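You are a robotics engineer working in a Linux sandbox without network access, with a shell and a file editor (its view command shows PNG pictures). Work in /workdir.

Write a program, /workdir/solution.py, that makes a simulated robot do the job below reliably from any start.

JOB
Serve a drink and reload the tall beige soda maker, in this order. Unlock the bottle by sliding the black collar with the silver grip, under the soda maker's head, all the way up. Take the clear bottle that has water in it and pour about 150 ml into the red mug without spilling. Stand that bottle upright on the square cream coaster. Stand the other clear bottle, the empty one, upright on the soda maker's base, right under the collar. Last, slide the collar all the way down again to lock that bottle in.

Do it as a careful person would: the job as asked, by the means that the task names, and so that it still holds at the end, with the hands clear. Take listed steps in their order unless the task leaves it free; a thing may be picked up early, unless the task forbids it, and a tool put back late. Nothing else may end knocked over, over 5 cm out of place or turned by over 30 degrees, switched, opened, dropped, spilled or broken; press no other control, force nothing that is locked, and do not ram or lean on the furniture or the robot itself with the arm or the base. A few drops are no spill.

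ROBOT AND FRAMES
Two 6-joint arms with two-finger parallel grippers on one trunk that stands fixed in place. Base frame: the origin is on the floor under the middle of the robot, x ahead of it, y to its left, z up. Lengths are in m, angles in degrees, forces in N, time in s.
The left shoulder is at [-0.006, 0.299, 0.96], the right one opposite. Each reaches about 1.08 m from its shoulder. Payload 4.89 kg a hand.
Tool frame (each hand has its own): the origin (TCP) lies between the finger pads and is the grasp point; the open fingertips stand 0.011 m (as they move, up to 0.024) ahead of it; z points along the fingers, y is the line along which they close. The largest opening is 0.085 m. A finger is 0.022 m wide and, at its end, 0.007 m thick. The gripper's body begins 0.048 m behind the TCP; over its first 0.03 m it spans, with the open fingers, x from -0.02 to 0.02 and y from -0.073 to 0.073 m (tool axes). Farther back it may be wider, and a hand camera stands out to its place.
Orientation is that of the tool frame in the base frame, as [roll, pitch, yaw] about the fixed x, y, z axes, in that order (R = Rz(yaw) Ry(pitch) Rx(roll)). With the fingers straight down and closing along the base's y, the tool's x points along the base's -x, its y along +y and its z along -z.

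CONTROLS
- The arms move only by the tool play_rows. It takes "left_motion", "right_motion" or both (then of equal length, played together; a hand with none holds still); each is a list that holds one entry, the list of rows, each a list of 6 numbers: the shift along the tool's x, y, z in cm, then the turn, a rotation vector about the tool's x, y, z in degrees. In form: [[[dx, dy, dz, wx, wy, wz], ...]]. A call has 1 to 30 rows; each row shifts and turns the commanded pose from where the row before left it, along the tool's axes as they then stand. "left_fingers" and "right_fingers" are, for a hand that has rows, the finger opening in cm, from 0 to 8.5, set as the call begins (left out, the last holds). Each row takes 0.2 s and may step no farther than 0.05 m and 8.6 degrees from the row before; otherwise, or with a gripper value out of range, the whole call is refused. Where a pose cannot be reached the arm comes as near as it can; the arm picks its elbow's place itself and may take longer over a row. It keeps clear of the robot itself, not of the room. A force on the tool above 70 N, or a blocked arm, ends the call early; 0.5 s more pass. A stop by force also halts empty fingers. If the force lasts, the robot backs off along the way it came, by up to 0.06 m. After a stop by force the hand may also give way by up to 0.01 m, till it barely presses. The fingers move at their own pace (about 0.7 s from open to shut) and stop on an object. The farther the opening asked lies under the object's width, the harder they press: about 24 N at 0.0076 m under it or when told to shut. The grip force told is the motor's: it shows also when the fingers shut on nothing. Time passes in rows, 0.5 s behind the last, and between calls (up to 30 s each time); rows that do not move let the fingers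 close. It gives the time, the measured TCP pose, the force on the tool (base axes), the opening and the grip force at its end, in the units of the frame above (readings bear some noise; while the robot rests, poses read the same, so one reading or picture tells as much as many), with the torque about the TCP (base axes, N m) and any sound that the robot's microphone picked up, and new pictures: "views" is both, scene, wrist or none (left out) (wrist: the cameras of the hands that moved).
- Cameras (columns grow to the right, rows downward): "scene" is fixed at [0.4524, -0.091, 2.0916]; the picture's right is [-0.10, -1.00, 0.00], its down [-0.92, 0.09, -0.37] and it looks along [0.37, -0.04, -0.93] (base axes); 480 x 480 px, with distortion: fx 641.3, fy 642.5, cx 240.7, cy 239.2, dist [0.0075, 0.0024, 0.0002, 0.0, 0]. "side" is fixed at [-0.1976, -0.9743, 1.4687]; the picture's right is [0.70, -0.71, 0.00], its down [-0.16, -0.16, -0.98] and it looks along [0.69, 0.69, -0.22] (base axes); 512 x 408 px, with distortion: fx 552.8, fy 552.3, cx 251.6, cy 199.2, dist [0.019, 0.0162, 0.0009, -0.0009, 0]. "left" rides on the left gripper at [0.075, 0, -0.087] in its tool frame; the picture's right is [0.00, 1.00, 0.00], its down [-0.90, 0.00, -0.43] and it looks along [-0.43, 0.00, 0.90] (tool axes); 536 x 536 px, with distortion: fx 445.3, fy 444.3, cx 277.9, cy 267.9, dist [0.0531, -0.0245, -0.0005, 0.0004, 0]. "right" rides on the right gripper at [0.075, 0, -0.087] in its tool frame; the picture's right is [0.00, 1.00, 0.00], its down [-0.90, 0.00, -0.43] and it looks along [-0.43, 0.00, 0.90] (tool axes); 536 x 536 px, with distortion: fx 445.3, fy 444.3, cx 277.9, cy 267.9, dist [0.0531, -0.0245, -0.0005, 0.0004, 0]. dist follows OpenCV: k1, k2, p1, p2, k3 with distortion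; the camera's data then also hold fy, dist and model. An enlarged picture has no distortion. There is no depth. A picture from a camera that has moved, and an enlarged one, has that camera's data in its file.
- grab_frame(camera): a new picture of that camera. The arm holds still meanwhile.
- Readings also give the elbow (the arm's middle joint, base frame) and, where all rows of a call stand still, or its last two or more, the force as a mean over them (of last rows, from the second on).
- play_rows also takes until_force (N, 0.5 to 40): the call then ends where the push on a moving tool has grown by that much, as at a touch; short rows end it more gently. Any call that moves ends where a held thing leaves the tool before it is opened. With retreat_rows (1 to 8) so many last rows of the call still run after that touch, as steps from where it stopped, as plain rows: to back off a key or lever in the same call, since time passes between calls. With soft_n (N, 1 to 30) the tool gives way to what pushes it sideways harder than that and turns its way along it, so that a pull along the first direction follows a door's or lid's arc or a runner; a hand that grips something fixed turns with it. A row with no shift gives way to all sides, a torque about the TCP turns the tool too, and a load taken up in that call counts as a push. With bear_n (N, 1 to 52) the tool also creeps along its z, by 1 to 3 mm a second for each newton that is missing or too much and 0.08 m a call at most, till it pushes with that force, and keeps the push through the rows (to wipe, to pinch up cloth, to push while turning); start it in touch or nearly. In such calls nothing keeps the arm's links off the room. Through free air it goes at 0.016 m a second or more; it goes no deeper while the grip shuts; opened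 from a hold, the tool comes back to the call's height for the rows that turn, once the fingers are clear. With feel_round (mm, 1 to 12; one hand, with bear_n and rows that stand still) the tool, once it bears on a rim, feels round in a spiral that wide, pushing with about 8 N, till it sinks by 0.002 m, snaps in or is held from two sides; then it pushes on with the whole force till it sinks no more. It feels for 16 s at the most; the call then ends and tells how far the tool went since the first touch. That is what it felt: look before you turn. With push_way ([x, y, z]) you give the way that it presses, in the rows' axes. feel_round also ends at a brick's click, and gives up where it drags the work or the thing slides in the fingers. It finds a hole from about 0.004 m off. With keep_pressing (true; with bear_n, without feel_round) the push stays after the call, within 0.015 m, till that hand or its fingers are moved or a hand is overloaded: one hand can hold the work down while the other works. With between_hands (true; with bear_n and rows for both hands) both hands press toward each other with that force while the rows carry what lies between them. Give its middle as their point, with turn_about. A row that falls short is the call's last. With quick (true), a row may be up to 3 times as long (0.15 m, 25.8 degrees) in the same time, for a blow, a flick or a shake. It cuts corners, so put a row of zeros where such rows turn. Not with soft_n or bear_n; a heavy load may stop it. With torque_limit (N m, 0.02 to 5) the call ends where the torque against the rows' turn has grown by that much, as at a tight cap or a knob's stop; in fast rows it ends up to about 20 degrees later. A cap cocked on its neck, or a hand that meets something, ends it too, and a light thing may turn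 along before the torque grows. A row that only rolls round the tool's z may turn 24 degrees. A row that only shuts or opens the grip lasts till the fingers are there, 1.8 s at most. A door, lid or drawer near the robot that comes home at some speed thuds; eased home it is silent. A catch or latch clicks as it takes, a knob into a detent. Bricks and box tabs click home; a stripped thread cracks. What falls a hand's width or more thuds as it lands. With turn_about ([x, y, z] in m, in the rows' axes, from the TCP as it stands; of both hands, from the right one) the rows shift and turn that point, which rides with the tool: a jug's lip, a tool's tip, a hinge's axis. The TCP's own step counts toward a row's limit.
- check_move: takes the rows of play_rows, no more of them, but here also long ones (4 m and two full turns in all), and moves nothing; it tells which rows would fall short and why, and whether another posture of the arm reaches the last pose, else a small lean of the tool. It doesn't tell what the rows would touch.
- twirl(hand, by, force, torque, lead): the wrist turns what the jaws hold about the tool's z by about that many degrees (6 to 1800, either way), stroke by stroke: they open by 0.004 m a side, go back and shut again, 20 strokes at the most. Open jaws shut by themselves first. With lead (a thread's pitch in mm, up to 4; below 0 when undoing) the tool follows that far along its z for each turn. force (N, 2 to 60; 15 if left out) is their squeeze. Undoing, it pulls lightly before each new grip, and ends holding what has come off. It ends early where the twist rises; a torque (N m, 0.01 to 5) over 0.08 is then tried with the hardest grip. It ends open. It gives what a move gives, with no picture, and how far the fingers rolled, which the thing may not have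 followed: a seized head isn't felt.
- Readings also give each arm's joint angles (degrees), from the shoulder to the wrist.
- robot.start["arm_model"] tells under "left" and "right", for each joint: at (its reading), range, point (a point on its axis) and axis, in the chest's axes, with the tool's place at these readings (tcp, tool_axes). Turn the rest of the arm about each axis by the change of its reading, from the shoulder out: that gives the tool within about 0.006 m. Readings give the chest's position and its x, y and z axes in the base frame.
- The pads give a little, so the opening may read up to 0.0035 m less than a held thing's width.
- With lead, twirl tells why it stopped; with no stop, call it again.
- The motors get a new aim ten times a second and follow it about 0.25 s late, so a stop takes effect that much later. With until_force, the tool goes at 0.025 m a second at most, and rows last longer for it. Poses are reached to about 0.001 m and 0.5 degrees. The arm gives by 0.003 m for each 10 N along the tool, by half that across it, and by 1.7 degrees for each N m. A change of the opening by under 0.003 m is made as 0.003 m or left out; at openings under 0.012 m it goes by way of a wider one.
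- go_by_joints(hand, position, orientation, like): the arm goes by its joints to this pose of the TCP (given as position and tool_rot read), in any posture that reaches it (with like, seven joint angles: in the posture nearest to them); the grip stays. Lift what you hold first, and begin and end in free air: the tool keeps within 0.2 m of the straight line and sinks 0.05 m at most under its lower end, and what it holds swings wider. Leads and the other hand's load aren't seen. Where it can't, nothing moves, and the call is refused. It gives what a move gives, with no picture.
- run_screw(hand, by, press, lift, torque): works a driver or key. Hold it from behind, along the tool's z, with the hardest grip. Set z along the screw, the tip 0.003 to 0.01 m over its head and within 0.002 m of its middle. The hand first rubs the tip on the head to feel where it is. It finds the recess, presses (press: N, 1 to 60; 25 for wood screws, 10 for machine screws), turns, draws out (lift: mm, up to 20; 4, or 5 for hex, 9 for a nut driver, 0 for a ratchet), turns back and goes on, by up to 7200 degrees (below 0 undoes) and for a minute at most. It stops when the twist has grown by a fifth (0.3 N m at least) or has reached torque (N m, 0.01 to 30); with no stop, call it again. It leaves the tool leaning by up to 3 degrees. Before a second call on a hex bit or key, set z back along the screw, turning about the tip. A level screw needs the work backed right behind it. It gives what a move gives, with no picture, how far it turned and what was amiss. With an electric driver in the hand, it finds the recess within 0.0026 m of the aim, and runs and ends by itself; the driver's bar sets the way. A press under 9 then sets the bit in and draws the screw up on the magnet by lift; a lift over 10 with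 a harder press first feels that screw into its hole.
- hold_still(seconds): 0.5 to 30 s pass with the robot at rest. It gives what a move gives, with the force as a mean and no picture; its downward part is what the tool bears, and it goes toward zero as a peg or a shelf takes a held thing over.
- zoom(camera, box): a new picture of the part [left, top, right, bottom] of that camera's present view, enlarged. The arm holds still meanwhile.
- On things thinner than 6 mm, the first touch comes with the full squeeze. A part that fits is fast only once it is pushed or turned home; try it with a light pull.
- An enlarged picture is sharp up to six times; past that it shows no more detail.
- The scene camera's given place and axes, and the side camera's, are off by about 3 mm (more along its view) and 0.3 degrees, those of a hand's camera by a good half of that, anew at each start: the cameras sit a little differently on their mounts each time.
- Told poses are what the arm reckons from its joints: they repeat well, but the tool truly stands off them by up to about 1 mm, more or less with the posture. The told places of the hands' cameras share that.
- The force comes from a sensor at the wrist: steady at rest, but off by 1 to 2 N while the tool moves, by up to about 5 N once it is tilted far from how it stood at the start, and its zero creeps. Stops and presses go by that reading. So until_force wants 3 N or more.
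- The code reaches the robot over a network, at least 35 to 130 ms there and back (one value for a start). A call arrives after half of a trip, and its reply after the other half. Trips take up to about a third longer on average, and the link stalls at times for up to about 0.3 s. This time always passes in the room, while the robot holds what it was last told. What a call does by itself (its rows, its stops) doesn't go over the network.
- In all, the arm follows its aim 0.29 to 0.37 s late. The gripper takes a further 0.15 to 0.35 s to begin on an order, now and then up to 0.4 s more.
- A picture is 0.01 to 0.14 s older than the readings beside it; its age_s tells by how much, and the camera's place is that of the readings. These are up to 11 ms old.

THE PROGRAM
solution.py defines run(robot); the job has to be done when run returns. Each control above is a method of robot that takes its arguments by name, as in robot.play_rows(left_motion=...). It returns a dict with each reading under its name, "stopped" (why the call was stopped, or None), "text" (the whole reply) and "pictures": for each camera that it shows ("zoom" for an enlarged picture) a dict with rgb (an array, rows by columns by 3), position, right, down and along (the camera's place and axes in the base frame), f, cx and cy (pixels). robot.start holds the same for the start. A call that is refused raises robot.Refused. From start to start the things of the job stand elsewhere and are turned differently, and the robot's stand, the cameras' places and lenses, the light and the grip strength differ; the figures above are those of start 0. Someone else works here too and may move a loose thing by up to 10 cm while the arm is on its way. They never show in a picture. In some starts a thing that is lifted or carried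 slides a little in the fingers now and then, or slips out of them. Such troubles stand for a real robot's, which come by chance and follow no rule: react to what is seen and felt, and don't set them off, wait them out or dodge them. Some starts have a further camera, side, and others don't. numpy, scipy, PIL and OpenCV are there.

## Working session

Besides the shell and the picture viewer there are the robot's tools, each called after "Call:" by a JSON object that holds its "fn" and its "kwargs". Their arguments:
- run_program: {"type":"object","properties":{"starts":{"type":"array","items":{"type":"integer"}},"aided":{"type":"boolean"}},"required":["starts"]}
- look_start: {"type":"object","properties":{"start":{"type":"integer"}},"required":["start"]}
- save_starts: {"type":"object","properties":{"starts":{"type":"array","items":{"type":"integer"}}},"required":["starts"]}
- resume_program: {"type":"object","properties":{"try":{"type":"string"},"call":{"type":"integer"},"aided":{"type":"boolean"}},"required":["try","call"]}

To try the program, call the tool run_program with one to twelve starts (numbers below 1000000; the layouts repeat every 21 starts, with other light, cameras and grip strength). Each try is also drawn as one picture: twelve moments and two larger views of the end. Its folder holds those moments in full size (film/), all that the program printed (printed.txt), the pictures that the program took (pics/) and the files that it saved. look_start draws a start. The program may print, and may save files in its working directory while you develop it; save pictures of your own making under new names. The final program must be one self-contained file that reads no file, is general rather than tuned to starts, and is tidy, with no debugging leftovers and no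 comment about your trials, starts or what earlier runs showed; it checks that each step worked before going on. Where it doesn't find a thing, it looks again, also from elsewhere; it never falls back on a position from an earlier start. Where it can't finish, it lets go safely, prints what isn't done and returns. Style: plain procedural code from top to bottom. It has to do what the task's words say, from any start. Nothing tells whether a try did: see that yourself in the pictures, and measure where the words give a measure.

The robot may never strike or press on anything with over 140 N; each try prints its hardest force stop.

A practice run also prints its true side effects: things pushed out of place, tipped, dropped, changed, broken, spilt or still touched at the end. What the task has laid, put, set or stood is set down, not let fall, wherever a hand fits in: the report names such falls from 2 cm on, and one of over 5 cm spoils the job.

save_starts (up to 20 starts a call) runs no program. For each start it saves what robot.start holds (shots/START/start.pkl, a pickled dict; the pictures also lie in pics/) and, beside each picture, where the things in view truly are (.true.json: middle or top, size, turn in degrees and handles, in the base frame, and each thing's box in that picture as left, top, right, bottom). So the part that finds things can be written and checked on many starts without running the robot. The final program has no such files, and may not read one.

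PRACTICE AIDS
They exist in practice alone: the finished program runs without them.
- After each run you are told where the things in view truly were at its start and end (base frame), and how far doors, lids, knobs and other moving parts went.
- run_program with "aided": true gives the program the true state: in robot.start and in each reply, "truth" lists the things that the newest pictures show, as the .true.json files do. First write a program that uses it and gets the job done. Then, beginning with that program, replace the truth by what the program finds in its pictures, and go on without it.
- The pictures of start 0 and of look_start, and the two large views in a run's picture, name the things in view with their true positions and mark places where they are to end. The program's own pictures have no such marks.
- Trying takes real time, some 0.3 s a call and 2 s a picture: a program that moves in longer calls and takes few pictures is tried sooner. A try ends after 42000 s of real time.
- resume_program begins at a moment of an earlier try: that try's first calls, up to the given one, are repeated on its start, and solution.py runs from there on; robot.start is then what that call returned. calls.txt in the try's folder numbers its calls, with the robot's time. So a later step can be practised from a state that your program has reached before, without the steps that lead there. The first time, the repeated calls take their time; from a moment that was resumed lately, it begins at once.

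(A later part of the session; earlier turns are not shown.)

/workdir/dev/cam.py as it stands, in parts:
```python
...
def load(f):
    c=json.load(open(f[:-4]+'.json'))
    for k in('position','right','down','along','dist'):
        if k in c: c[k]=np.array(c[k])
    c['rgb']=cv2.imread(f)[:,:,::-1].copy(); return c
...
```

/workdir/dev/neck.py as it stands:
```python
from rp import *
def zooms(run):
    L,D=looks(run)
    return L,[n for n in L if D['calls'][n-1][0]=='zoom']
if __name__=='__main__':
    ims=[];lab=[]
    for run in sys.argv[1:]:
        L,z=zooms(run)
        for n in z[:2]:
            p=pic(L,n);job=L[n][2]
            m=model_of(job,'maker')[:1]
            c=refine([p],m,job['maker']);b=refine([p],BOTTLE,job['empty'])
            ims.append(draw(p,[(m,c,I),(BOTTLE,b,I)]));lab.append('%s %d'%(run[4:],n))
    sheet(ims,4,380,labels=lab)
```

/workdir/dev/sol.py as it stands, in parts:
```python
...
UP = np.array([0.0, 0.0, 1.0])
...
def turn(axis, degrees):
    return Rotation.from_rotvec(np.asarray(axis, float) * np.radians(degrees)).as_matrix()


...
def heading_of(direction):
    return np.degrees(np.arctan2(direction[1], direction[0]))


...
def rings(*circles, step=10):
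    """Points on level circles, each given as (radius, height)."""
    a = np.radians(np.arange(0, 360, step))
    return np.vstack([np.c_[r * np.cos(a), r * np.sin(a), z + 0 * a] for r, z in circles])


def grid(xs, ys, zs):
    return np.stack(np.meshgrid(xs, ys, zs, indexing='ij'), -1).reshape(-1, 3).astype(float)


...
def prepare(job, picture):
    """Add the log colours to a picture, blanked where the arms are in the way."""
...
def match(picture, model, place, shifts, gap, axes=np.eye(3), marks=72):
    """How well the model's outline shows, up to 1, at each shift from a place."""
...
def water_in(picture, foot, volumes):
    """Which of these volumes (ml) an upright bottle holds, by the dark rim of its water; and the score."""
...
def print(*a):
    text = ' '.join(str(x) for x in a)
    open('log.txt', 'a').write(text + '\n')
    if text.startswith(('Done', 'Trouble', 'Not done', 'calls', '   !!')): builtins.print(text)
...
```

View /workdir/dev/g.png

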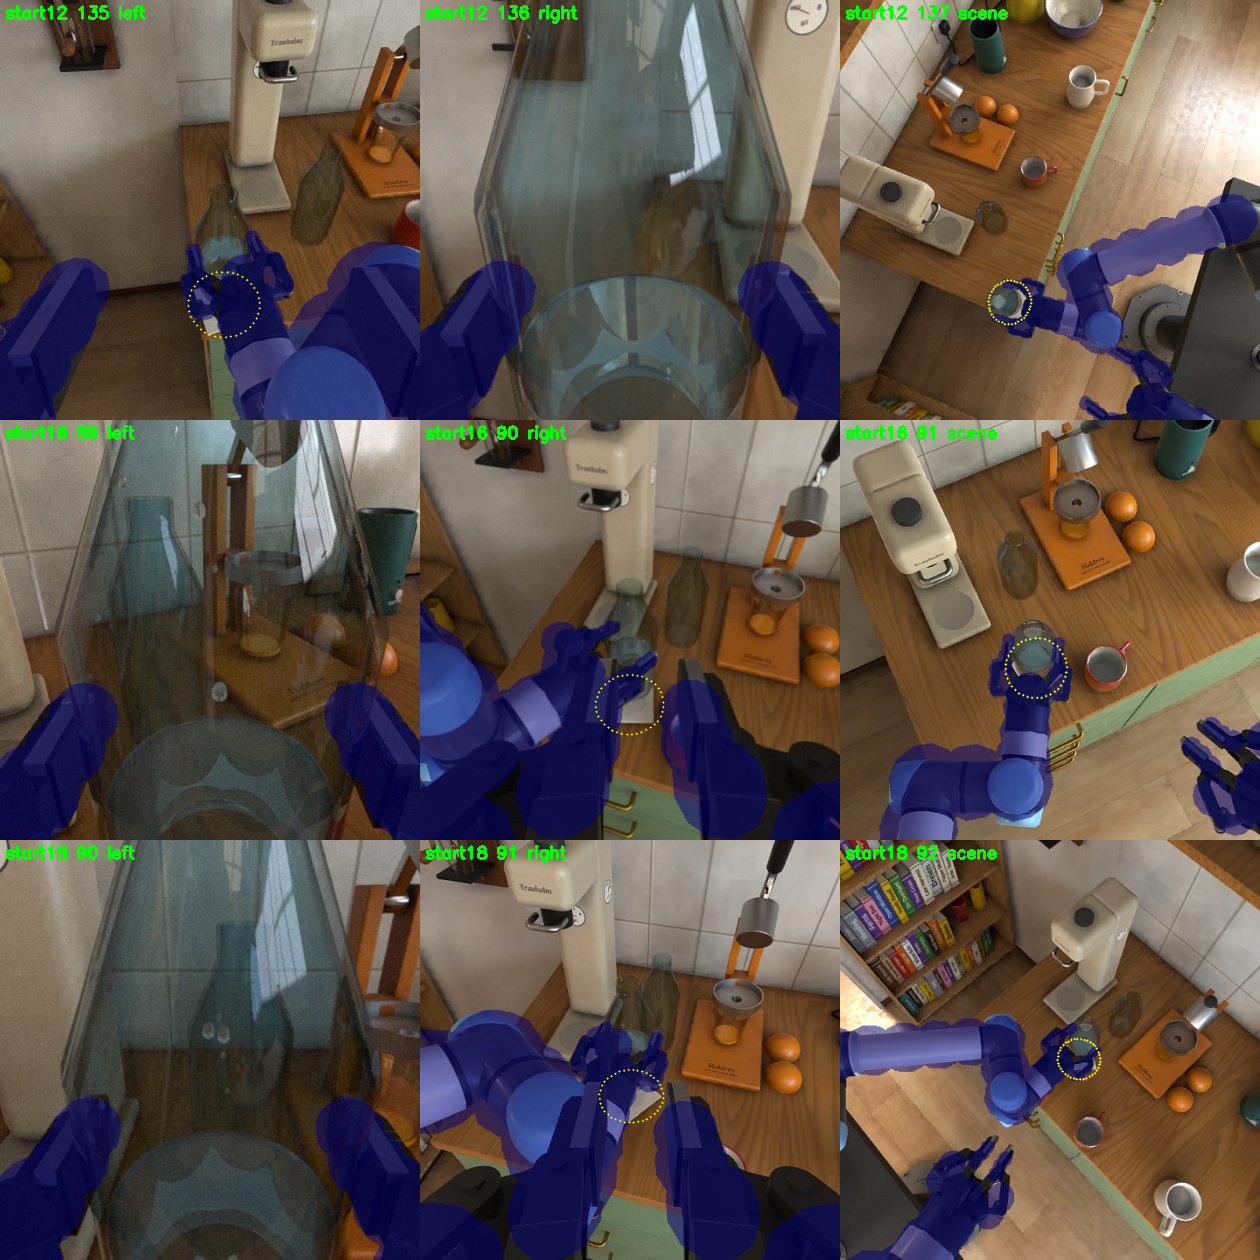

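```bash
cd /workdir/dev; cat > t29.py <<'E'
import glob,re,numpy as np,collections
S=collections.defaultdict(list);F=collections.defaultdict(list)
for d in sorted(glob.glob('/workdir/runs/01[367]_*')):
    seen=set()
    for l in open(d+'/log.txt'):
        m=re.match(r'\s+(\w+)\s+#(\d+) score ([\d.]+) \[(.*?)\] n',l)
        if m and 'ASIDE' not in l:
            (S if m.group(1) in seen else F)[m.group(1)].append(float(m.group(3)));seen.add(m.group(1))
for k in F: print(k,'first',np.sort(F[k]).round(2).tolist(),'\n   later',np.sort(S[k]).round(2).tolist()[:25],len(S[k]))
E
python t29.py; grep -h "NOT FOUND" /workdir/runs/01[367]_*/log.txt | grep -v coaster | cut -c1-150
```

```text
maker first [1.15, 1.21, 1.29, 1.31, 1.32, 1.34, 1.36, 1.38, 1.61, 1.62, 1.65, 1.67, 1.69, 1.7] 
   later [0.75, 0.75, 0.79, 0.8, 0.8, 0.8, 0.89, 0.94, 0.95, 0.97, 0.97, 0.97, 0.98, 0.98, 0.98, 0.98, 0.99, 0.99, 1.0, 1.03, 1.03, 1.03, 1.03, 1.03, 1.03] 79
mug first [1.46, 1.46, 1.93, 1.93, 1.96, 2.02, 2.13, 2.15, 2.18, 2.19, 2.21, 2.25, 2.31, 2.38] 
   later [0.54, 0.54, 0.54, 0.54, 0.58, 0.59, 0.59, 0.59, 0.59, 0.59, 0.59, 0.59, 0.59, 0.59, 0.59, 0.6, 0.6, 0.6, 0.6, 0.6, 0.61, 0.61, 0.63, 0.64, 0.64] 47
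coaster first [1.32, 1.56, 1.89, 1.94, 2.12, 2.19, 2.39, 2.43, 2.43, 2.46, 2.51, 2.56, 2.68, 2.75] 
   later [0.6, 0.81, 0.86, 0.86, 0.9, 0.94, 0.96, 1.0, 1.1, 1.39, 1.4] 11
empty first [0.83, 0.94, 1.01, 1.11, 1.25, 1.26, 1.3, 1.31, 1.39, 1.5, 1.52, 1.55, 1.58, 1.63] 
   later [0.82, 0.91, 0.97, 1.13, 1.2, 1.2, 1.21, 1.23, 1.23, 1.26, 1.27, 1.29, 1.29, 1.33, 1.33, 1.42, 1.44, 1.46, 1.5, 1.62, 1.65, 1.72, 1.78] 23
press first [1.62, 1.84, 1.86, 2.04, 2.07, 2.11, 2.17, 2.23, 2.24, 2.25, 2.26, 2.31, 2.36, 2.38] 
   later [] 0
jug first [0.4, 0.59, 0.59, 0.67, 0.69, 0.72, 0.72, 0.81, 0.88, 1.03, 1.05, 1.13] 
   later [] 0
full first [0.75, 0.86, 0.86, 0.93, 0.96, 0.98, 1.08, 1.1, 1.12, 1.13, 1.14, 1.16, 1.2, 1.23] 
   later [0.57, 0.61, 0.64, 0.69, 0.69, 0.75, 0.85, 0.9, 0.91, 0.92, 1.0, 1.0, 1.01, 1.09, 1.15, 1.18, 1.18, 1.18, 1.2, 1.2, 1.2, 1.2, 1.23, 1.23, 1.25] 38
   NOT FOUND jug     #5 score 0.17 [-0.08 0.09 0.17] [ 0.765 -0.305  0.9  ] None
   NOT FOUND maker   #58 score 0.41 [-0.02 0.45] [0.883 0.036 0.9  ] [0.858 0.02  0.9  ]
   NOT FOUND jug     #5 score 0.18 [0.10 0.10 -0.01] [ 0.84  -0.305  0.9  ] None
   NOT FOUND mug     #93 score 0.40 [0.36 0.00 0.04] [ 0.781 -0.185  0.9  ] [ 0.80782013 -0.25192019  0.9       ]
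   NOT FOUND mug     #93 score 0.42 [0.29 0.00 0.10] [ 0.785 -0.19   0.9  ] [ 0.80782013 -0.25192019  0.9       ]
   NOT FOUND mug     #96 score 0.42 [0.37 0.00 0.05] [ 0.781 -0.185  0.9  ] [ 0.80782013 -0.25192019  0.9       ]
   NOT FOUND mug     #96 score 0.44 [0.36 0.00 0.07] [ 0.785 -0.185  0.9  ] [ 0.80782013 -0.25192019  0.9       ]
   NOT FOUND mug     #116 score 0.44 [0.37 0.00 0.06] [ 0.781 -0.185  0.9  ] [ 0.80782013 -0.25192019  0.9       ]
   NOT FOUND mug     #116 score 0.45 [0.36 0.00 0.07] [ 0.78  -0.185  0.9  ] [ 0.80782013 -0.25192019  0.9       ]
   NOT FOUND mug     #119 score 0.45 [0.37 0.00 0.08] [ 0.786 -0.185  0.9  ] [ 0.80782013 -0.25192019  0.9       ]
   NOT FOUND mug     #119 score 0.46 [0.37 0.00 0.08] [ 0.785 -0.185  0.9  ] [ 0.80782013 -0.25192019  0.9       ]
   NOT FOUND jug     #5 score 0.35 [0.00 0.06 0.28] [ 0.72  -0.575  0.9  ] None
   NOT FOUND jug     #5 score 0.22 [0.00 0.23 0.00] [ 0.715 -0.54   0.9  ] None
```

```bash
cd /workdir/runs; grep -l "NOT FOUND mug" */log.txt; f=$(grep -l "NOT FOUND mug" 01[367]*/log.txt | head -1); grep -n "mug\|pour\|Trouble" $f | cut -c1-170 | head -20; grep -h "MOVED" 0*/log.txt | grep -v "full\|empty" | head -20
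```

```text
017_start12/log.txt
2:   mug     #5 score 2.21 [0.81 0.83 0.56] n 3 err [-2.8 -3.1] kept [-1.9 -2.3] handle 210.0 -153.0 
38:pour 22.5 1
39:   NOT FOUND mug     #93 score 0.40 [0.36 0.00 0.04] [ 0.781 -0.185  0.9  ] [ 0.80782013 -0.25192019  0.9       ]
40:   NOT FOUND mug     #93 score 0.42 [0.29 0.00 0.10] [ 0.785 -0.19   0.9  ] [ 0.80782013 -0.25192019  0.9       ]
41:   NOT FOUND mug     #96 score 0.42 [0.37 0.00 0.05] [ 0.781 -0.185  0.9  ] [ 0.80782013 -0.25192019  0.9       ]
42:   NOT FOUND mug     #96 score 0.44 [0.36 0.00 0.07] [ 0.785 -0.185  0.9  ] [ 0.80782013 -0.25192019  0.9       ]
43:   mug     #100 score 0.54 [0.27 0.00 0.12] n 6 err [-1.7  2.3] kept [-2.  -2.7] handle 210.0 -153.0 
64:pour 22.5 1
65:   NOT FOUND mug     #116 score 0.44 [0.37 0.00 0.06] [ 0.781 -0.185  0.9  ] [ 0.80782013 -0.25192019  0.9       ]
66:   NOT FOUND mug     #116 score 0.45 [0.36 0.00 0.07] [ 0.78  -0.185  0.9  ] [ 0.80782013 -0.25192019  0.9       ]
67:   NOT FOUND mug     #119 score 0.45 [0.37 0.00 0.08] [ 0.786 -0.185  0.9  ] [ 0.80782013 -0.25192019  0.9       ]
68:   NOT FOUND mug     #119 score 0.46 [0.37 0.00 0.08] [ 0.785 -0.185  0.9  ] [ 0.80782013 -0.25192019  0.9       ]
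69:   mug     #123 score 0.54 [0.27 0.00 0.12] n 6 err [-2.   2.3] kept [-2.  -2.7] handle 210.0 -153.0 
91:Trouble: the coaster was not found.
111:Trouble: the coaster was not found.
131:Trouble: the coaster was not found.
   !! MOVED soda maker [0.988 0.02  1.1  ] [0.986 0.021 1.106] -90.0 -90.0 call 17
   !! MOVED soda maker [0.983 0.02  1.105] [0.978 0.02  1.102] -90.0 -90.0 call 28
   !! MOVED soda maker [0.978 0.02  1.102] [0.972 0.02  1.1  ] -90.0 -90.0 call 29
   !! MOVED soda maker [0.965 0.02  1.106] [0.96  0.02  1.103] -90.0 -90.0 call 54
   !! MOVED soda maker [0.96  0.02  1.103] [0.909 0.021 1.1  ] -90.0 -90.0 call 55
   !! MOVED transfer coaster [0.74  0.072 0.902] [0.733 0.075 0.902] -119.0 -115.0 call 56
   !! MOVED soda maker [0.909 0.021 1.1  ] [0.899 0.02  1.103] -90.0 -90.0 call 56
   !! MOVED soda maker [0.974 0.07  1.1  ] [0.978 0.072 1.102] -90.0 -91.0 call 219
   !! MOVED soda maker [0.978 0.072 1.102] [0.974 0.072 1.1  ] -91.0 -91.0 call 220
   !! MOVED soda maker [0.974 0.072 1.1  ] [0.961 0.067 1.107] -91.0 -89.0 call 221
   !! MOVED soda maker [0.961 0.067 1.107] [0.917 0.049 1.103] -89.0 -82.0 call 222
```

```bash
cd /workdir/dev; cat t20.py; echo ----; cat t21.py; echo; grep -n "" /workdir/runs/017_start13/log.txt | sed -n 1,200p | cut -c1-190
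```

```text
from rp import *
from neck import zooms
HEAD=grid([-0.043,0.15],[-0.046,0.046],[0.332,0.4])
LOOP=grid([-0.064,0.004],[-0.032,0.032],[0.258,0.27])
CYL=rings((0.024,0.245),(0.024,0.279))
def models(r):
    return {'old':[(CYL+r*UP,DARK,[])]+GAS_KEY,'head':[(CYL+r*UP,DARK,[HEAD])]+GAS_KEY,'both':[(CYL+r*UP,DARK,[HEAD,LOOP+r*UP])]+GAS_KEY}
rows=[];zr=[]
rng=np.random.default_rng(0)
for d in sorted(glob.glob('/workdir/runs/01[67]_*'))[int(sys.argv[1])::2]:
    run=d.split('/')[-1];L,D=looks(run);T=None;seen=set()
    for n,(f,cam,job,truth) in L.items():
        for t in truth or []:
            if t['name']=='bottle collar': T=np.r_[t['centre'][:2],0.9]+[0.017,0,0]; r=0.046-t['now']
        if T is None or (run=='017_start17' and n>217): continue
        p=pic(L,n);z=D['calls'][n-1][0]=='zoom'
        key=(cam,z,round(r,2),tuple((p['position']/0.02).round()),tuple((p['along']*10).round()))
        if key in seen: continue
        seen.add(key)
        u=project(p,T+0.28*UP)
        if not(0<u[0]<p['rgb'].shape[1] and 0<u[1]<p['rgb'].shape[0]): continue
        st=T+np.r_[rng.normal(0,0.002,2),0];fr=turn(UP,heading_of(T-p['position']))
        o={}
        for k,m in models(r).items():
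            if z: m=m[:1]
            e=refine([p],m,st);o[k]=(*((e-T)@fr)[:2]*1000,match(p,m,e,np.zeros((1,3)),0.005)[0])
        rows.append((run,n,'zoom' if z else 'scene' if cam=='scene' else 'near' if np.linalg.norm(p['position']-T-0.28*UP)<0.33 else 'far',r>0.02,o))
pickle.dump(rows,open('fit%s.pkl'%sys.argv[1],'wb'))
----
import pickle,numpy as np
R=pickle.load(open('fit0.pkl','rb'))+pickle.load(open('fit1.pkl','rb'))
for kind in ('scene','far','near','zoom'):
  for up in (False,True):
    for k in R[0][4]:
        A=np.array([r[4][k] for r in R if r[2]==kind and r[3]==up])
        if not len(A): continue
        B=A[A[:,2]>0.25]
        print('%-5s up=%d %-5s n %3d/%3d score %.2f along %5.1f sd %.1f max %4.1f | side %5.1f sd %.1f max %4.1f'%(kind,up,k,len(B),len(A),B[:,2].mean(),B[:,0].mean(),B[:,0].std(),abs(B[:,0]).max(),B[:,1].mean(),B[:,1].std(),abs(B[:,1]).max()))

1:   maker   #5 score 1.62 [0.80 0.24 0.58] n 3 err [ 5. -0.] kept [ 3.2 -1.8] 
2:   mug     #5 score 2.15 [0.75 0.78 0.63] n 3 err [ 1.1 -2.3] kept [ 3.  -4.2] handle 292.5 -66.0 
3:   coaster #5 score 2.43 [0.89 0.57 0.95] n 3 err [ 4. -2.] kept [ 1.9 -3.1] 
4:   empty   #5 score 0.83 [0.15 0.29 0.35] n 2 err [ 4. -3.] kept [ 5.7 -1.4] 
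5:   press   #5 score 2.31 [0.71 0.68 0.92] n 3 [ 1.002 -0.251] 
6:   jug     #5 score 0.81 [0.00 0.41 0.39] n 2 [ 0.769 -0.494] 
7:collar ('left', 1) -30 0 -90
8:   maker   #11 score 1.93 [0.44 0.74 0.59] n 5 err [ 3.2 -1.8] kept [ 0.  -1.7] 
9:   empty   #11 score 1.06 [0.18 0.46 0.26] n 3 err [15.7  3.6] kept [ 7.1 -0. ] ASIDE
10:   steady right [-0.2 -0.3 -9.6] [-2.4, -1.2, 22.4]
11:   collar z -46.0 F -0.0 [0.8, 4.0] 0.0101 other [-2.8, -1.4, 22.6]
12:   collar z -0.4 F -20.2 [-1.4, 3.6] 0.0101 other [-2.8, -1.6, 22.7]
13:   collar z -0.2 F -26.4 [-1.0, 3.0] 0.0097 other [-4.1, -1.7, 23.0]
14:   collar z -0.4 F -19.4 [-0.6, 3.6] 0.0101 other [-3.5, -1.4, 22.9]
15:   collar z -0.7 F -6.3 [1.1, 3.5] 0.0101 other [-2.6, -1.3, 22.3]
16:   collar height 45.0 seen -0.5 44.5 46.0
17:   maker   #37 score 1.13 [0.46 0.52] n 5 err [ 0.  -1.7] kept [-0.1 -1.6] 
18:take full ('left', 1) 0 0.0 None
19:   full    #42 score 1.12 [0.17 0.57 0.23] n 4 err [ 2.8 -1.5] kept [ 1.6 -1.7] 
20:   empty   #42 score 1.08 [0.00 0.51 0.42] n 3 err [ 7.1 -0. ] kept [ 7. -0.] ASIDE
21:   water 549 score 0.68 #46
22:   water 536 score 0.54 #48
23:   water 537 score 0.58 #49
24:   water 517 score 0.57 #50
25:Trouble: the water level does not show.
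26:stand full None -7.5
27:   maker   #55 score 1.05 [0.00 0.53 0.37] n 5 err [-0.1 -1.6] kept [-0.6 -1.7] 
28:   water 554 score 1.50 #56
29:   hold #56 slide -1.1 height 109 w 0.0763 left [-0.8, 0.2, -1.3] tilt 1
30:   touch stopped in row 19  foot 1.8 [1.3, 4.6, 2.7]
31:   water 554 score 1.44 #60
32:   POURED by touch -5
33:   full    #66 score 1.55 [0.32 0.52 0.57] n 3 err [ 0. -5.] kept [ 0.8 -1.7] 
34:take full ('right', 1) 0 0.0 None
35:   full    #75 score 1.55 [0.50 0.27 0.63] n 5 err [ 0.8 -1.7] kept [ 0.1 -1.9] 
36:   water 561 score 2.45 #80
37:   hold #80 slide -1.5 height 108 w 0.0788 left [0.1, -0.4, -1.6] tilt 0
38:pour 0.0 1
39:   mug     #85 score 0.75 [0.20 0.00 0.39] n 4 err [ 2.5 -4.2] kept [ 2.1 -4. ] handle 292.5 -66.0 
40:   water 547 score 1.24 #86
41:   hold #86 slide 1.5 height 110 w 0.0788 left [-0.2, 0.7, -0.6] tilt 0
42:   tilt 77.2 -> 83.8 wanted 127 159.5 570.8460754332314
43:   log [(1.1, 555.6), (2.1, 529.1), (3.2, 509.7), (4.3, 498.5), (5.3, 491.3), (6.4, 487.3), (7.4, 484.2), (8.5, 477.1)] missing -2
44:   water 429 score 2.14 #99
45:   POURED 120
46:pour 0.0 1
47:   mug     #103 score 0.75 [0.19 0.00 0.41] n 4 err [ 2.1 -4. ] kept [ 2. -4.] handle 292.5 -66.0 
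48:   water 427 score 1.96 #104
49:   hold #104 slide 0.4 height 110 w 0.0781 left [-1.1, 0.3, 0.2] tilt 0
50:   tilt 81.6 -> 84.6 wanted 27 186.2 458.7155963302753
51:   log [(1.1, 440.4), (2.1, 438.3), (3.2, 433.2), (4.2, 428.1), (5.3, 428.1), (6.4, 420.0)] missing -3
52:   water 398 score 1.87 #115
53:   POURED 151
54:stand full coaster 7.5
55:   NOT FOUND coaster #120 score 0.46 [0.24 0.00 0.07] [0.822 0.145 0.9  ] [0.816 0.142 0.9  ]
56:   NOT FOUND coaster #120 score 0.46 [0.24 0.00 0.06] [0.815 0.14  0.9  ] [0.816 0.142 0.9  ]
57:   NOT FOUND coaster #123 score 0.45 [0.23 0.00 0.07] [0.822 0.145 0.9  ] [0.816 0.142 0.9  ]
58:   NOT FOUND coaster #123 score 0.46 [0.24 0.00 0.06] [0.815 0.14  0.9  ] [0.816 0.142 0.9  ]
59:   NOT FOUND coaster #127 score 0.51 [0.38 0.00 0.12] [0.822 0.285 0.9  ] [0.816 0.142 0.9  ]
60:   NOT FOUND coaster #127 score 0.51 [0.39 0.00 0.11] [0.82  0.285 0.9  ] [0.816 0.142 0.9  ]
61:Trouble: the coaster was not found.
62:stand full None 0.0
63:   maker   #132 score 1.08 [0.56 0.00 0.36] n 6 err [-0.6 -1.7] kept [-0.  -1.4] 
64:   water 390 score 1.81 #133
65:   hold #133 slide 1.8 height 112 w 0.076 left [-1.5, -0.1, 0.3] tilt 0
66:   touch stopped in row 21  foot -0.9 [-2.7, -1.5, -2.9]
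67:   water 396 score 1.75 #137
68:   POURED by touch 153
69:   full    #143 score 1.56 [0.47 0.28 0.65] n 3 err [2. 0.] kept [ 0.5 -1.5] 
70:take full ('left', 1) 0 -7.5 None
71:   full    #151 score 1.63 [0.32 0.50 0.65] n 4 err [ 5.5 -1.5] kept [ 0.4 -1.7] 
72:   water 395 score 1.50 #156
73:   hold #156 slide 0.2 height 110 w 0.0778 left [-0.1, -0.7, 0.1] tilt 0
74:stand full coaster 0.0
75:   coaster #162 score 0.96 [0.00 0.70 0.10] n 8 err [ 0.3 -2.7] kept [ 0.  -2.6] 
76:   water 395 score 1.33 #163
77:   hold #163 slide 0.2 height 110 w 0.0778 left [0.6, -0.8, 0.6] tilt 0
78:   touch stopped in row 21  foot -0.7 [1.2, 4.5, 3.5]
79:   water 390 score 1.55 #167
80:   POURED by touch 159
81:   full    #172 score 1.44 [0.32 0.51 0.45] n 3 err [ 5.  -0.6] kept [ 0.3 -1.2] 
82:take empty ('right', -1) 3 -15.0 None
83:   empty   #179 score 0.82 [-0.21 0.54 0.35] n 5 err [10.8 -0.8] kept [ 6.7 -0.8] 
84:   hold #185 slide 2.0 height 135 w 0.0796 left [-6.2, 0.1, 0.6] tilt 0
85:   !!    call 187 stopped: stopped in row 8 (right hand): the held thing left the tool; the commanded pose is now the measured one
86:Trouble: the right hand was stopped in row 8 (right hand): the held thing left the tool; the commanded pose is now the measured one.
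87:stand empty None 0.0
88:   maker   #192 score 1.07 [0.56 -0.02 0.37] n 6 err [-0.  -1.4] kept [-0.2 -1.6] 
89:   hold #195 slide 24.0 height 159 w 0.0421 left [-25.8, -1.8, -32.7] tilt 2
90:Trouble in clearing up: the right hand fell short of its pose.
91:stand empty None 0.0
92:   maker   #204 score 1.16 [0.57 0.07 0.37] n 6 err [-0.2 -1.6] kept [-0.2 -1.5] 
93:   hold #207 slide 24.0 height 183 w 0.0407 left [-24.9, -0.1, -9.6] tilt 1
94:   touch stopped in row 13  foot 10.6 [-0.6, -0.6, 1.0]
95:   touch stopped in row 4 ( foot 10.6 [-0.8, -0.5, 1.1]
96:   !! JUMP empty   #216 score 1.53 [0.43 0.55 0.56] [ 0.69 -0.06  0.9 ] [ 0.667 -0.063  0.9  ] err [ 4. -3.] kept [ 1.  -0.5]
97:take empty ('right', -1) 3 0.0 None
98:   empty   #220 score 1.72 [0.49 0.52 0.57] n 3 err [ 1.  -0.5] kept [ 1.9 -1.7] 
99:   hold #226 slide 2.0 height 135 w 0.0796 left [-1.4, 0.4, -0.6] tilt 0
100:stand empty maker 37.5
101:   maker   #232 score 1.09 [0.57 0.00 0.37] n 6 err [-0.2 -1.5] kept [-0.2 -1.4] 
102:   hold #235 slide 2.0 height 135 w 0.0796 left [-1.4, 0.3, -0.1] tilt 0
103:   touch stopped in row 21  foot 0.3 [-0.7, -1.2, 2.5]
104:   empty   #244 score 1.29 [0.57 0.35 0.22] n 3 err [ 0.8 -1.4] kept [ 1.  -1.2] 
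105:   neck offset [0.9 1.1 0. ] true [1. 0.]
106:collar ('left', 1) 15 0 90
107:   maker   #255 score 1.34 [0.27 0.55 0.37] n 7 err [-0.2 -1.4] kept [-0.4 -1.5] 
108:   collar z 46.0 F 0.6 [-0.2, 5.1] 0.0101 other [-0.1, -0.9, 0.5]
109:   collar z 12.4 F 18.5 [2.7, 4.5] 0.0097 other [-0.1, -0.9, 0.6]
110:   collar z 7.8 F 17.9 [3.5, 4.0] 0.0097 other [-0.3, -0.8, 0.6]
111:   collar z 4.0 F 17.5 [3.1, 3.9] 0.0097 other [0.0, -0.9, 0.4]
112:   collar z -0.2 F 18.1 [3.2, 4.3] 0.0097 other [-0.4, -0.7, 0.5]
113:   collar z -0.6 F 23.4 [3.6, 4.1] 0.0097 other [-0.2, -0.8, 0.4]
114:   !!    call 266 stopped: stopped in row 2 (left hand): the held thing left the tool; the commanded pose is now the measured one
115:   collar z -0.6 F 0.8 [-2.6, 5.4] 0.0097 other [-0.4, -0.9, 0.7]
116:   collar z -0.6 F 3.8 [-1.8, 5.0] 0.0101 other [-0.5, -0.8, 0.8]
117:   collar z -0.7 F 9.5 [-0.8, 4.9] 0.0097 other [-0.5, -1.0, 0.7]
118:   collar z -0.6 F 13.3 [-1.0, 5.0] 0.0097 other [-0.4, -1.0, 0.9]
119:   collar z -0.4 F 3.4 [-2.1, 5.2] 0.0101 other [-0.3, -1.2, 0.8]
120:   collar height 1.5 seen 43.5 -1.0 0.0
121:   maker   #276 score 1.26 [0.36 0.74] n 8 err [-10.4  -6.5] kept [-0.8 -1.5] 
122:Done: about 159 ml served, and the soda maker is reloaded.
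123:calls 277 looks 106 t 443.2 cpu 57
```

```bash
cd /workdir/dev; cat > t30.py <<'E'
from rp import *
S=pickle.load(open('holds.pkl','rb'))
RIM=rings((0.037,0.0),step=4)
V={'dark':[(RIM,[((-2.0,-2,-2),0.0)],[])],'blue0':[(RIM,[((-8.0,0,8),0.0)],[])]}
ds=np.arange(-0.009,0.0101,0.001);ls=np.arange(-0.004,0.0041,0.001);zs=np.arange(0,0.00999,0.0005)
out={};t0=time.time()
for i in range(int(sys.argv[1]),len(S),2):
    s=S[i]
    if s['name']!='full' or (s['run']=='017_start21' and i%3) or s['tilt']>8: continue
    p=prepare(s['job'],load(s['f']));foot=s['foot']
    sh=grid(ds,ls,zs)@turn(UP,heading_of(s['axes'][:,0])).T
    o={k:np.concatenate([match(p,m,foot+lev*UP,sh,0.0003,np.eye(3),120).reshape(len(ds),len(ls),len(zs)) for lev in np.arange(0.0,0.149,0.01)],2).astype(np.float16) for k,m in V.items()}
    out[i]=(o,water_in(p,foot+s['axes']@s['true'],np.arange(150,660)))
print(len(out),time.time()-t0)
pickle.dump(out,open('wat%s.pkl'%sys.argv[1],'wb'))
E
(python t30.py 0 & python t30.py 1; wait); cat > t31.py <<'E'
import pickle,numpy as np,sys
np.set_printoptions(precision=1,suppress=True,linewidth=200)
S=pickle.load(open('holds.pkl','rb'));O={**pickle.load(open('wat0.pkl','rb')),**pickle.load(open('wat1.pkl','rb'))}
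ds=np.arange(-0.009,0.0101,0.001);ls=np.arange(-0.004,0.0041,0.001);K=4536.5;zs=np.arange(300)*0.0005
I=sorted(O);G=np.array(['%s %d'%(S[i]['run'],S[i]['pours']) for i in I]);RR=np.array([S[i]['run']+S[i]['job']['working'] for i in I])
print('grips',np.bincount([S[i]['job']['grip']%6 for i in I]))
def spread(v,G):
    w=np.concatenate([(v[G==g]-v[G==g].mean())*np.sqrt((G==g).sum()/((G==g).sum()-1)) for g in set(G) if (G==g).sum()>1]);return 'sd %.1f max %.1f'%(w.std(),abs(w).max())
for k in ('blue0','dark+blue0','dark+blue0+blue0'):
    E=[];Vv=[];Sc=[];S2=[]
    for i in I:
        s=S[i];o,(w,_)=O[i]
        A=sum(o[x].astype(float) for x in k.split('+'))/len(k.split('+'))-100*ds[:,None,None]**2
        A[:,:,zs<0.03]=-1
        a,b,c=np.unravel_index(A.argmax(),A.shape);E.append(1000*(np.array([ds[a],ls[b]])-s['true'][:2]));Vv.append((zs[c]-s['true'][2]-0.004)*K);Sc.append(A.max())
        S2.append(A[:,:,abs(zs-zs[c])>0.015].max())
        if abs(Vv[-1]-w)>20 or Sc[-1]-S2[-1]<0.06: print('   ',s['run'],s['n'],'grip',s['job']['grip']%6,'%.0f old %.0f score %.2f second %.2f'%(Vv[-1],w,Sc[-1],S2[-1]))
    E=np.array(E);Vv=np.array(Vv);P=np.array([S[i]['pours']>0 for i in I]);W=np.array([O[i][1][0] for i in I])
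    print('%-15s'%k,'vol',spread(Vv,G),'| depth err before %.1f after %.1f sd %.1f'%(E[~P,0].mean(),E[P,0].mean(),E[:,0].std()),'| vs old %.1f %.1f'%((Vv-W)[~P].mean(),(Vv-W)[P].mean()),'score min %.2f mean %.2f second max %.2f'%(min(Sc),np.mean(Sc),max(S2)))
E
python t31.py
```

```text
151 155.18708682060242
157 162.56364178657532
grips [305   0   0   0   3]
    013_start0 59 grip 0 247 old 211 score 0.43 second 0.21
    013_start3 68 grip 0 263 old 284 score 0.45 second 0.17
    013_start4 43 grip 0 448 old 487 score 0.51 second 0.14
    013_start4 47 grip 0 447 old 486 score 0.50 second 0.14
    013_start4 59 grip 0 258 old 313 score 0.39 second 0.25
    013_start4 63 grip 0 272 old 313 score 0.35 second 0.23
    013_start4 66 grip 0 265 old 312 score 0.35 second 0.25
    016_start8 112 grip 0 329 old 351 score 0.52 second 0.20
    017_start17 128 grip 0 247 old 268 score 0.43 second 0.27
    017_start17 140 grip 0 252 old 278 score 0.46 second 0.19
    017_start17 155 grip 0 242 old 266 score 0.45 second 0.18
    017_start18 60 grip 0 539 old 512 score 0.37 second 0.17
    017_start18 65 grip 0 541 old 519 score 0.43 second 0.26
    017_start18 68 grip 0 541 old 519 score 0.42 second 0.26
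    017_start20 90 grip 0 327 old 349 score 0.51 second 0.20
    017_start20 94 grip 0 317 old 344 score 0.50 second 0.15
    017_start21 105 grip 0 295 old 318 score 0.51 second 0.24
    017_start21 268 grip 0 270 old 303 score 0.50 second 0.24
    017_start21 294 grip 0 273 old 301 score 0.49 second 0.17
    017_start21 320 grip 0 272 old 294 score 0.43 second 0.17
    017_start21 343 grip 0 259 old 279 score 0.41 second 0.18
    017_start21 366 grip 0 256 old 279 score 0.41 second 0.20
    017_start21 378 grip 0 253 old 283 score 0.43 second 0.26
    017_start21 402 grip 0 254 old 280 score 0.42 second 0.22
    017_start21 414 grip 0 252 old 294 score 0.48 second 0.24
blue0           vol sd 3.7 max 19.3 | depth err before -0.8 after -0.9 sd 3.4 | vs old 2.6 -0.7 score min 0.16 mean 0.48 second max 0.29
    013_start0 59 grip 0 242 old 211 score 0.20 second 0.07
    013_start3 64 grip 0 257 old 281 score 0.23 second 0.11
    013_start3 68 grip 0 258 old 284 score 0.21 second 0.11
    013_start3 72 grip 0 253 old 277 score 0.24 second 0.11
    013_start3 82 grip 0 225 old 247 score 0.24 second 0.11
    013_start4 43 grip 0 436 old 487 score 0.23 second 0.08
    013_start4 47 grip 0 436 old 486 score 0.21 second 0.08
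    013_start4 59 grip 0 261 old 313 score 0.19 second 0.10
    013_start4 63 grip 0 249 old 313 score 0.15 second 0.10
    013_start4 66 grip 0 253 old 312 score 0.15 second 0.10
    016_start3 79 grip 0 289 old 310 score 0.24 second 0.13
    016_start3 92 grip 0 267 old 290 score 0.22 second 0.11
    016_start3 115 grip 0 263 old 286 score 0.24 second 0.08
    016_start8 112 grip 0 323 old 351 score 0.16 second 0.08
    017_start10 129 grip 0 332 old 360 score 0.21 second 0.09
    017_start10 132 grip 0 332 old 360 score 0.21 second 0.09
    017_start10 135 grip 0 332 old 361 score 0.21 second 0.08
    017_start10 140 grip 0 333 old 356 score 0.18 second 0.09
    017_start10 142 grip 0 333 old 356 score 0.18 second 0.10
    017_start10 146 grip 0 331 old 356 score 0.24 second 0.09
    017_start14 94 grip 0 327 old 342 score 0.15 second 0.10
    017_start14 97 grip 0 332 old 337 score 0.15 second 0.09
    017_start15 97 grip 0 384 old 405 score 0.21 second 0.08
    017_start17 138 grip 0 252 old 276 score 0.27 second 0.12
    017_start17 140 grip 0 252 old 278 score 0.26 second 0.12
    017_start17 155 grip 0 245 old 266 score 0.27 second 0.12
    017_start18 60 grip 0 539 old 512 score 0.45 second 0.15
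    017_start18 151 grip 0 400 old 374 score 0.18 second 0.11
    017_start18 158 grip 0 395 old 371 score 0.17 second 0.11
    017_start18 193 grip 0 394 old 372 score 0.18 second 0.10
    017_start18 200 grip 0 394 old 371 score 0.17 second 0.11
    017_start20 90 grip 0 323 old 349 score 0.27 second 0.09
    017_start20 94 grip 0 322 old 344 score 0.25 second 0.09
    017_start20 96 grip 0 317 old 343 score 0.24 second 0.09
    017_start20 101 grip 0 318 old 341 score 0.24 second 0.09
    017_start21 128 grip 0 285 old 309 score 0.21 second 0.13
    017_start21 151 grip 0 273 old 297 score 0.21 second 0.11
    017_start21 174 grip 0 277 old 302 score 0.19 second 0.12
    017_start21 197 grip 0 271 old 294 score 0.19 second 0.10
    017_start21 243 grip 0 269 old 295 score 0.21 second 0.12
    017_start21 268 grip 0 268 old 303 score 0.19 second 0.10
    017_start21 294 grip 0 257 old 301 score 0.23 second 0.11
    017_start21 320 grip 0 268 old 294 score 0.19 second 0.10
    017_start21 343 grip 0 256 old 279 score 0.20 second 0.12
    017_start21 366 grip 0 254 old 279 score 0.20 second 0.11
    017_start21 378 grip 0 249 old 283 score 0.24 second 0.12
    017_start21 390 grip 0 254 old 284 score 0.23 second 0.11
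    017_start21 402 grip 0 252 old 280 score 0.25 second 0.11
    017_start21 414 grip 0 245 old 294 score 0.18 second 0.09
dark+blue0      vol sd 3.9 max 18.7 | depth err before -0.4 after -0.2 sd 3.4 | vs old 0.3 -5.5 score min 0.15 mean 0.28 second max 0.19
    013_start0 59 grip 0 247 old 211 score 0.25 second 0.11
    013_start3 64 grip 0 257 old 281 score 0.28 second 0.12
    013_start3 68 grip 0 260 old 284 score 0.27 second 0.12
    013_start3 72 grip 0 253 old 277 score 0.30 second 0.13
    013_start3 82 grip 0 225 old 247 score 0.28 second 0.13
    013_start4 43 grip 0 436 old 487 score 0.30 second 0.11
    013_start4 47 grip 0 443 old 486 score 0.28 second 0.09
    013_start4 59 grip 0 256 old 313 score 0.23 second 0.15
    013_start4 63 grip 0 249 old 313 score 0.21 second 0.15
    013_start4 66 grip 0 253 old 312 score 0.22 second 0.15
    016_start3 92 grip 0 267 old 290 score 0.28 second 0.12
    016_start3 115 grip 0 263 old 286 score 0.31 second 0.11
    016_start8 112 grip 0 327 old 351 score 0.26 second 0.10
    017_start10 129 grip 0 339 old 360 score 0.28 second 0.09
    017_start10 132 grip 0 334 old 360 score 0.28 second 0.09
    017_start10 135 grip 0 334 old 361 score 0.28 second 0.10
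    017_start10 142 grip 0 335 old 356 score 0.27 second 0.11
    017_start10 146 grip 0 331 old 356 score 0.31 second 0.11
    017_start17 140 grip 0 252 old 278 score 0.30 second 0.12
    017_start17 155 grip 0 245 old 266 score 0.31 second 0.12
    017_start17 166 grip 0 244 old 265 score 0.25 second 0.12
    017_start18 60 grip 0 539 old 512 score 0.42 second 0.13
    017_start20 90 grip 0 320 old 349 score 0.33 second 0.11
    017_start20 94 grip 0 319 old 344 score 0.31 second 0.10
    017_start20 96 grip 0 322 old 343 score 0.30 second 0.10
    017_start20 101 grip 0 321 old 341 score 0.31 second 0.11
    017_start21 82 grip 0 314 old 336 score 0.31 second 0.12
    017_start21 105 grip 0 295 old 318 score 0.28 second 0.13
    017_start21 151 grip 0 273 old 297 score 0.30 second 0.15
    017_start21 174 grip 0 279 old 302 score 0.27 second 0.14
    017_start21 197 grip 0 274 old 294 score 0.27 second 0.14
    017_start21 243 grip 0 271 old 295 score 0.28 second 0.14
    017_start21 268 grip 0 268 old 303 score 0.29 second 0.14
    017_start21 294 grip 0 259 old 301 score 0.29 second 0.14
    017_start21 320 grip 0 272 old 294 score 0.24 second 0.11
    017_start21 343 grip 0 254 old 279 score 0.25 second 0.13
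    017_start21 366 grip 0 252 old 279 score 0.25 second 0.14
    017_start21 378 grip 0 249 old 283 score 0.29 second 0.15
    017_start21 390 grip 0 252 old 284 score 0.27 second 0.14
    017_start21 402 grip 0 250 old 280 score 0.29 second 0.14
    017_start21 414 grip 0 249 old 294 score 0.26 second 0.11
dark+blue0+blue0 vol sd 3.2 max 12.6 | depth err before -0.5 after -0.5 sd 3.4 | vs old 0.9 -4.4 score min 0.16 mean 0.33 second max 0.21
```

```bash
cd /workdir/dev; python - <<'E'
import pickle,glob
D=pickle.load(open(glob.glob('/workdir/runs/017_start13')[0]+'/dbg.pkl','rb'))
for k,v in D['truth'].items(): print(k,v)
E
ls /workdir/runs/017_start13; cat /workdir/runs/017_start13/printed.txt | tail -5
```

```text
bottle collar {'name': 'bottle collar', 'centre': [0.968, 0.105, 1.159], 'handles': [[0.927, 0.105, 1.164]], 'moves': 'slides', 'axis': [0.0, 0.0, -1.0], 'now': 0.046, 'shut_open': [0.0, 0.046], '_free': True}
full {'name': 'soda bottle', 'centre': [0.816, 0.14, 1.016], 'size': [0.08, 0.076, 0.223], 'yaw': 5.0, 'tilt': 0, 'foot_top_z': [0.905, 1.128], '_free': True}
mug {'name': 'mug', 'centre': [0.757, -0.296, 0.942], 'size': [0.116, 0.076, 0.085], 'yaw': -66.0, 'tilt': 0, 'foot_top_z': [0.9, 0.985], '_free': True}
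transfer coaster {'name': 'transfer coaster', 'centre': [0.816, 0.142, 0.902], 'size': [0.09, 0.09, 0.005], 'yaw': 52.0, 'tilt': 0, 'foot_top_z': [0.9, 0.905], '_free': True}
empty {'name': 'soda bottle', 'centre': [0.984, 0.105, 1.031], 'size': [0.08, 0.076, 0.223], 'yaw': 89.0, 'tilt': 0, 'foot_top_z': [0.92, 1.143], '_free': True}
soda maker seat {'name': 'soda maker seat', 'top': [0.985, 0.105, 0.921], 'size': [0.084, 0.084], 'yaw': -90.0, '_free': True}
soda maker gas key {'name': 'soda maker gas key', 'centre': [1.0, 0.105, 1.304], 'handles': [[1.0, 0.105, 1.31]], 'moves': 'slides', 'axis': [0.0, 0.0, -1.0], 'now': -0.0, 'shut_open': [0.0, 0.008], '_free': True}
soda maker {'name': 'soda maker', 'centre': [1.03, 0.105, 1.1], 'size': [0.12, 0.22, 0.4], 'yaw': -90.0, 'tilt': 0, 'foot_top_z': [0.9, 1.3], '_free': True}
coffee mill crank {'name': 'coffee mill crank', 'centre': [1.091, 0.43, 1.224], 'handles': [[1.075, 0.43, 1.2]], 'moves': 'turns', 'axis': [1.0, 0.0, 0.0], 'pivot': [1.138, 0.43, 1.285], 'now': -0.0, 'shut_open': [0.0, 360.0], '_free': True}
citrus press lever {'name': 'citrus press lever', 'centre': [1.012, -0.25, 1.208], 'handles': [[0.97, -0.25, 1.315]], 'moves': 'turns', 'axis': [0.0, -1.0, 0.0], 'pivot': [1.09, -0.25, 1.13], 'now': -0.0, 'shut_open': [0.0, 60.0], '_free': True}
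glass {'name': 'glass', 'centre': [1.005, -0.25, 0.958], 'size': [0.072, 0.068, 0.085], 'yaw': 0.0, 'tilt': 0, 'foot_top_z': [0.915, 1.0], '_free': True}
citrus press {'name': 'citrus press', 'centre': [1.005, -0.25, 1.022], 'size': [0.16, 0.25, 0.245], 'yaw': -90.0, 'tilt': 0, 'foot_top_z': [0.9, 1.145], '_free': True}
baking counter first fourth drawer {'name': 'baking counter first fourth drawer', 'centre': [0.845, -0.025, 0.736], 'handles': [[0.597, -0.025, 0.795]], 'moves': 'slides', 'axis': [-1.0, 0.0, 0.0], 'now': 0.0, 'shut_open': [0.0, 0.432], '_free': True}
orange half {'name': 'orange half', 'centre': [0.93, -0.375, 0.919], 'size': [0.074, 0.074, 0.038], 'yaw': 0.0, 'tilt': 0, 'foot_top_z': [0.9, 0.938], '_free': True}
baking counter first third drawer {'name': 'baking counter first third drawer', 'centre': [0.845, -0.025, 0.542], 'handles': [[0.597, -0.025, 0.601]], 'moves': 'slides', 'axis': [-1.0, 0.0, 0.0], 'now': 0.0, 'shut_open': [0.0, 0.432], '_free': True}
spice jar {'name': 'spice jar', 'centre': [1.145, -0.001, 1.542], 'size': [0.044, 0.044, 0.085], 'yaw': -82.0, 'tilt': 0, 'foot_top_z': [1.5, 1.585], '_free': True}
milk jug {'name': 'milk jug', 'centre': [0.749, -0.503, 0.963], 'size': [0.14, 0.091, 0.126], 'yaw': -160.0, 'tilt': 0, 'foot_top_z': [0.9, 1.026], '_free': True}
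calls.txt
dbg.pkl
film
film.png
log.txt
pics
printed.txt
solution.py
Trouble in clearing up: the right hand fell short of its pose.
   !! JUMP empty   #216 score 1.53 [0.43 0.55 0.56] [ 0.69 -0.06  0.9 ] [ 0.667 -0.063  0.9  ] err [ 4. -3.] kept [ 1.  -0.5]
   !!    call 266 stopped: stopped in row 2 (left hand): the held thing left the tool; the commanded pose is now the measured one
Done: about 159 ml served, and the soda maker is reloaded.
calls 277 looks 106 t 443.2 cpu 57
```

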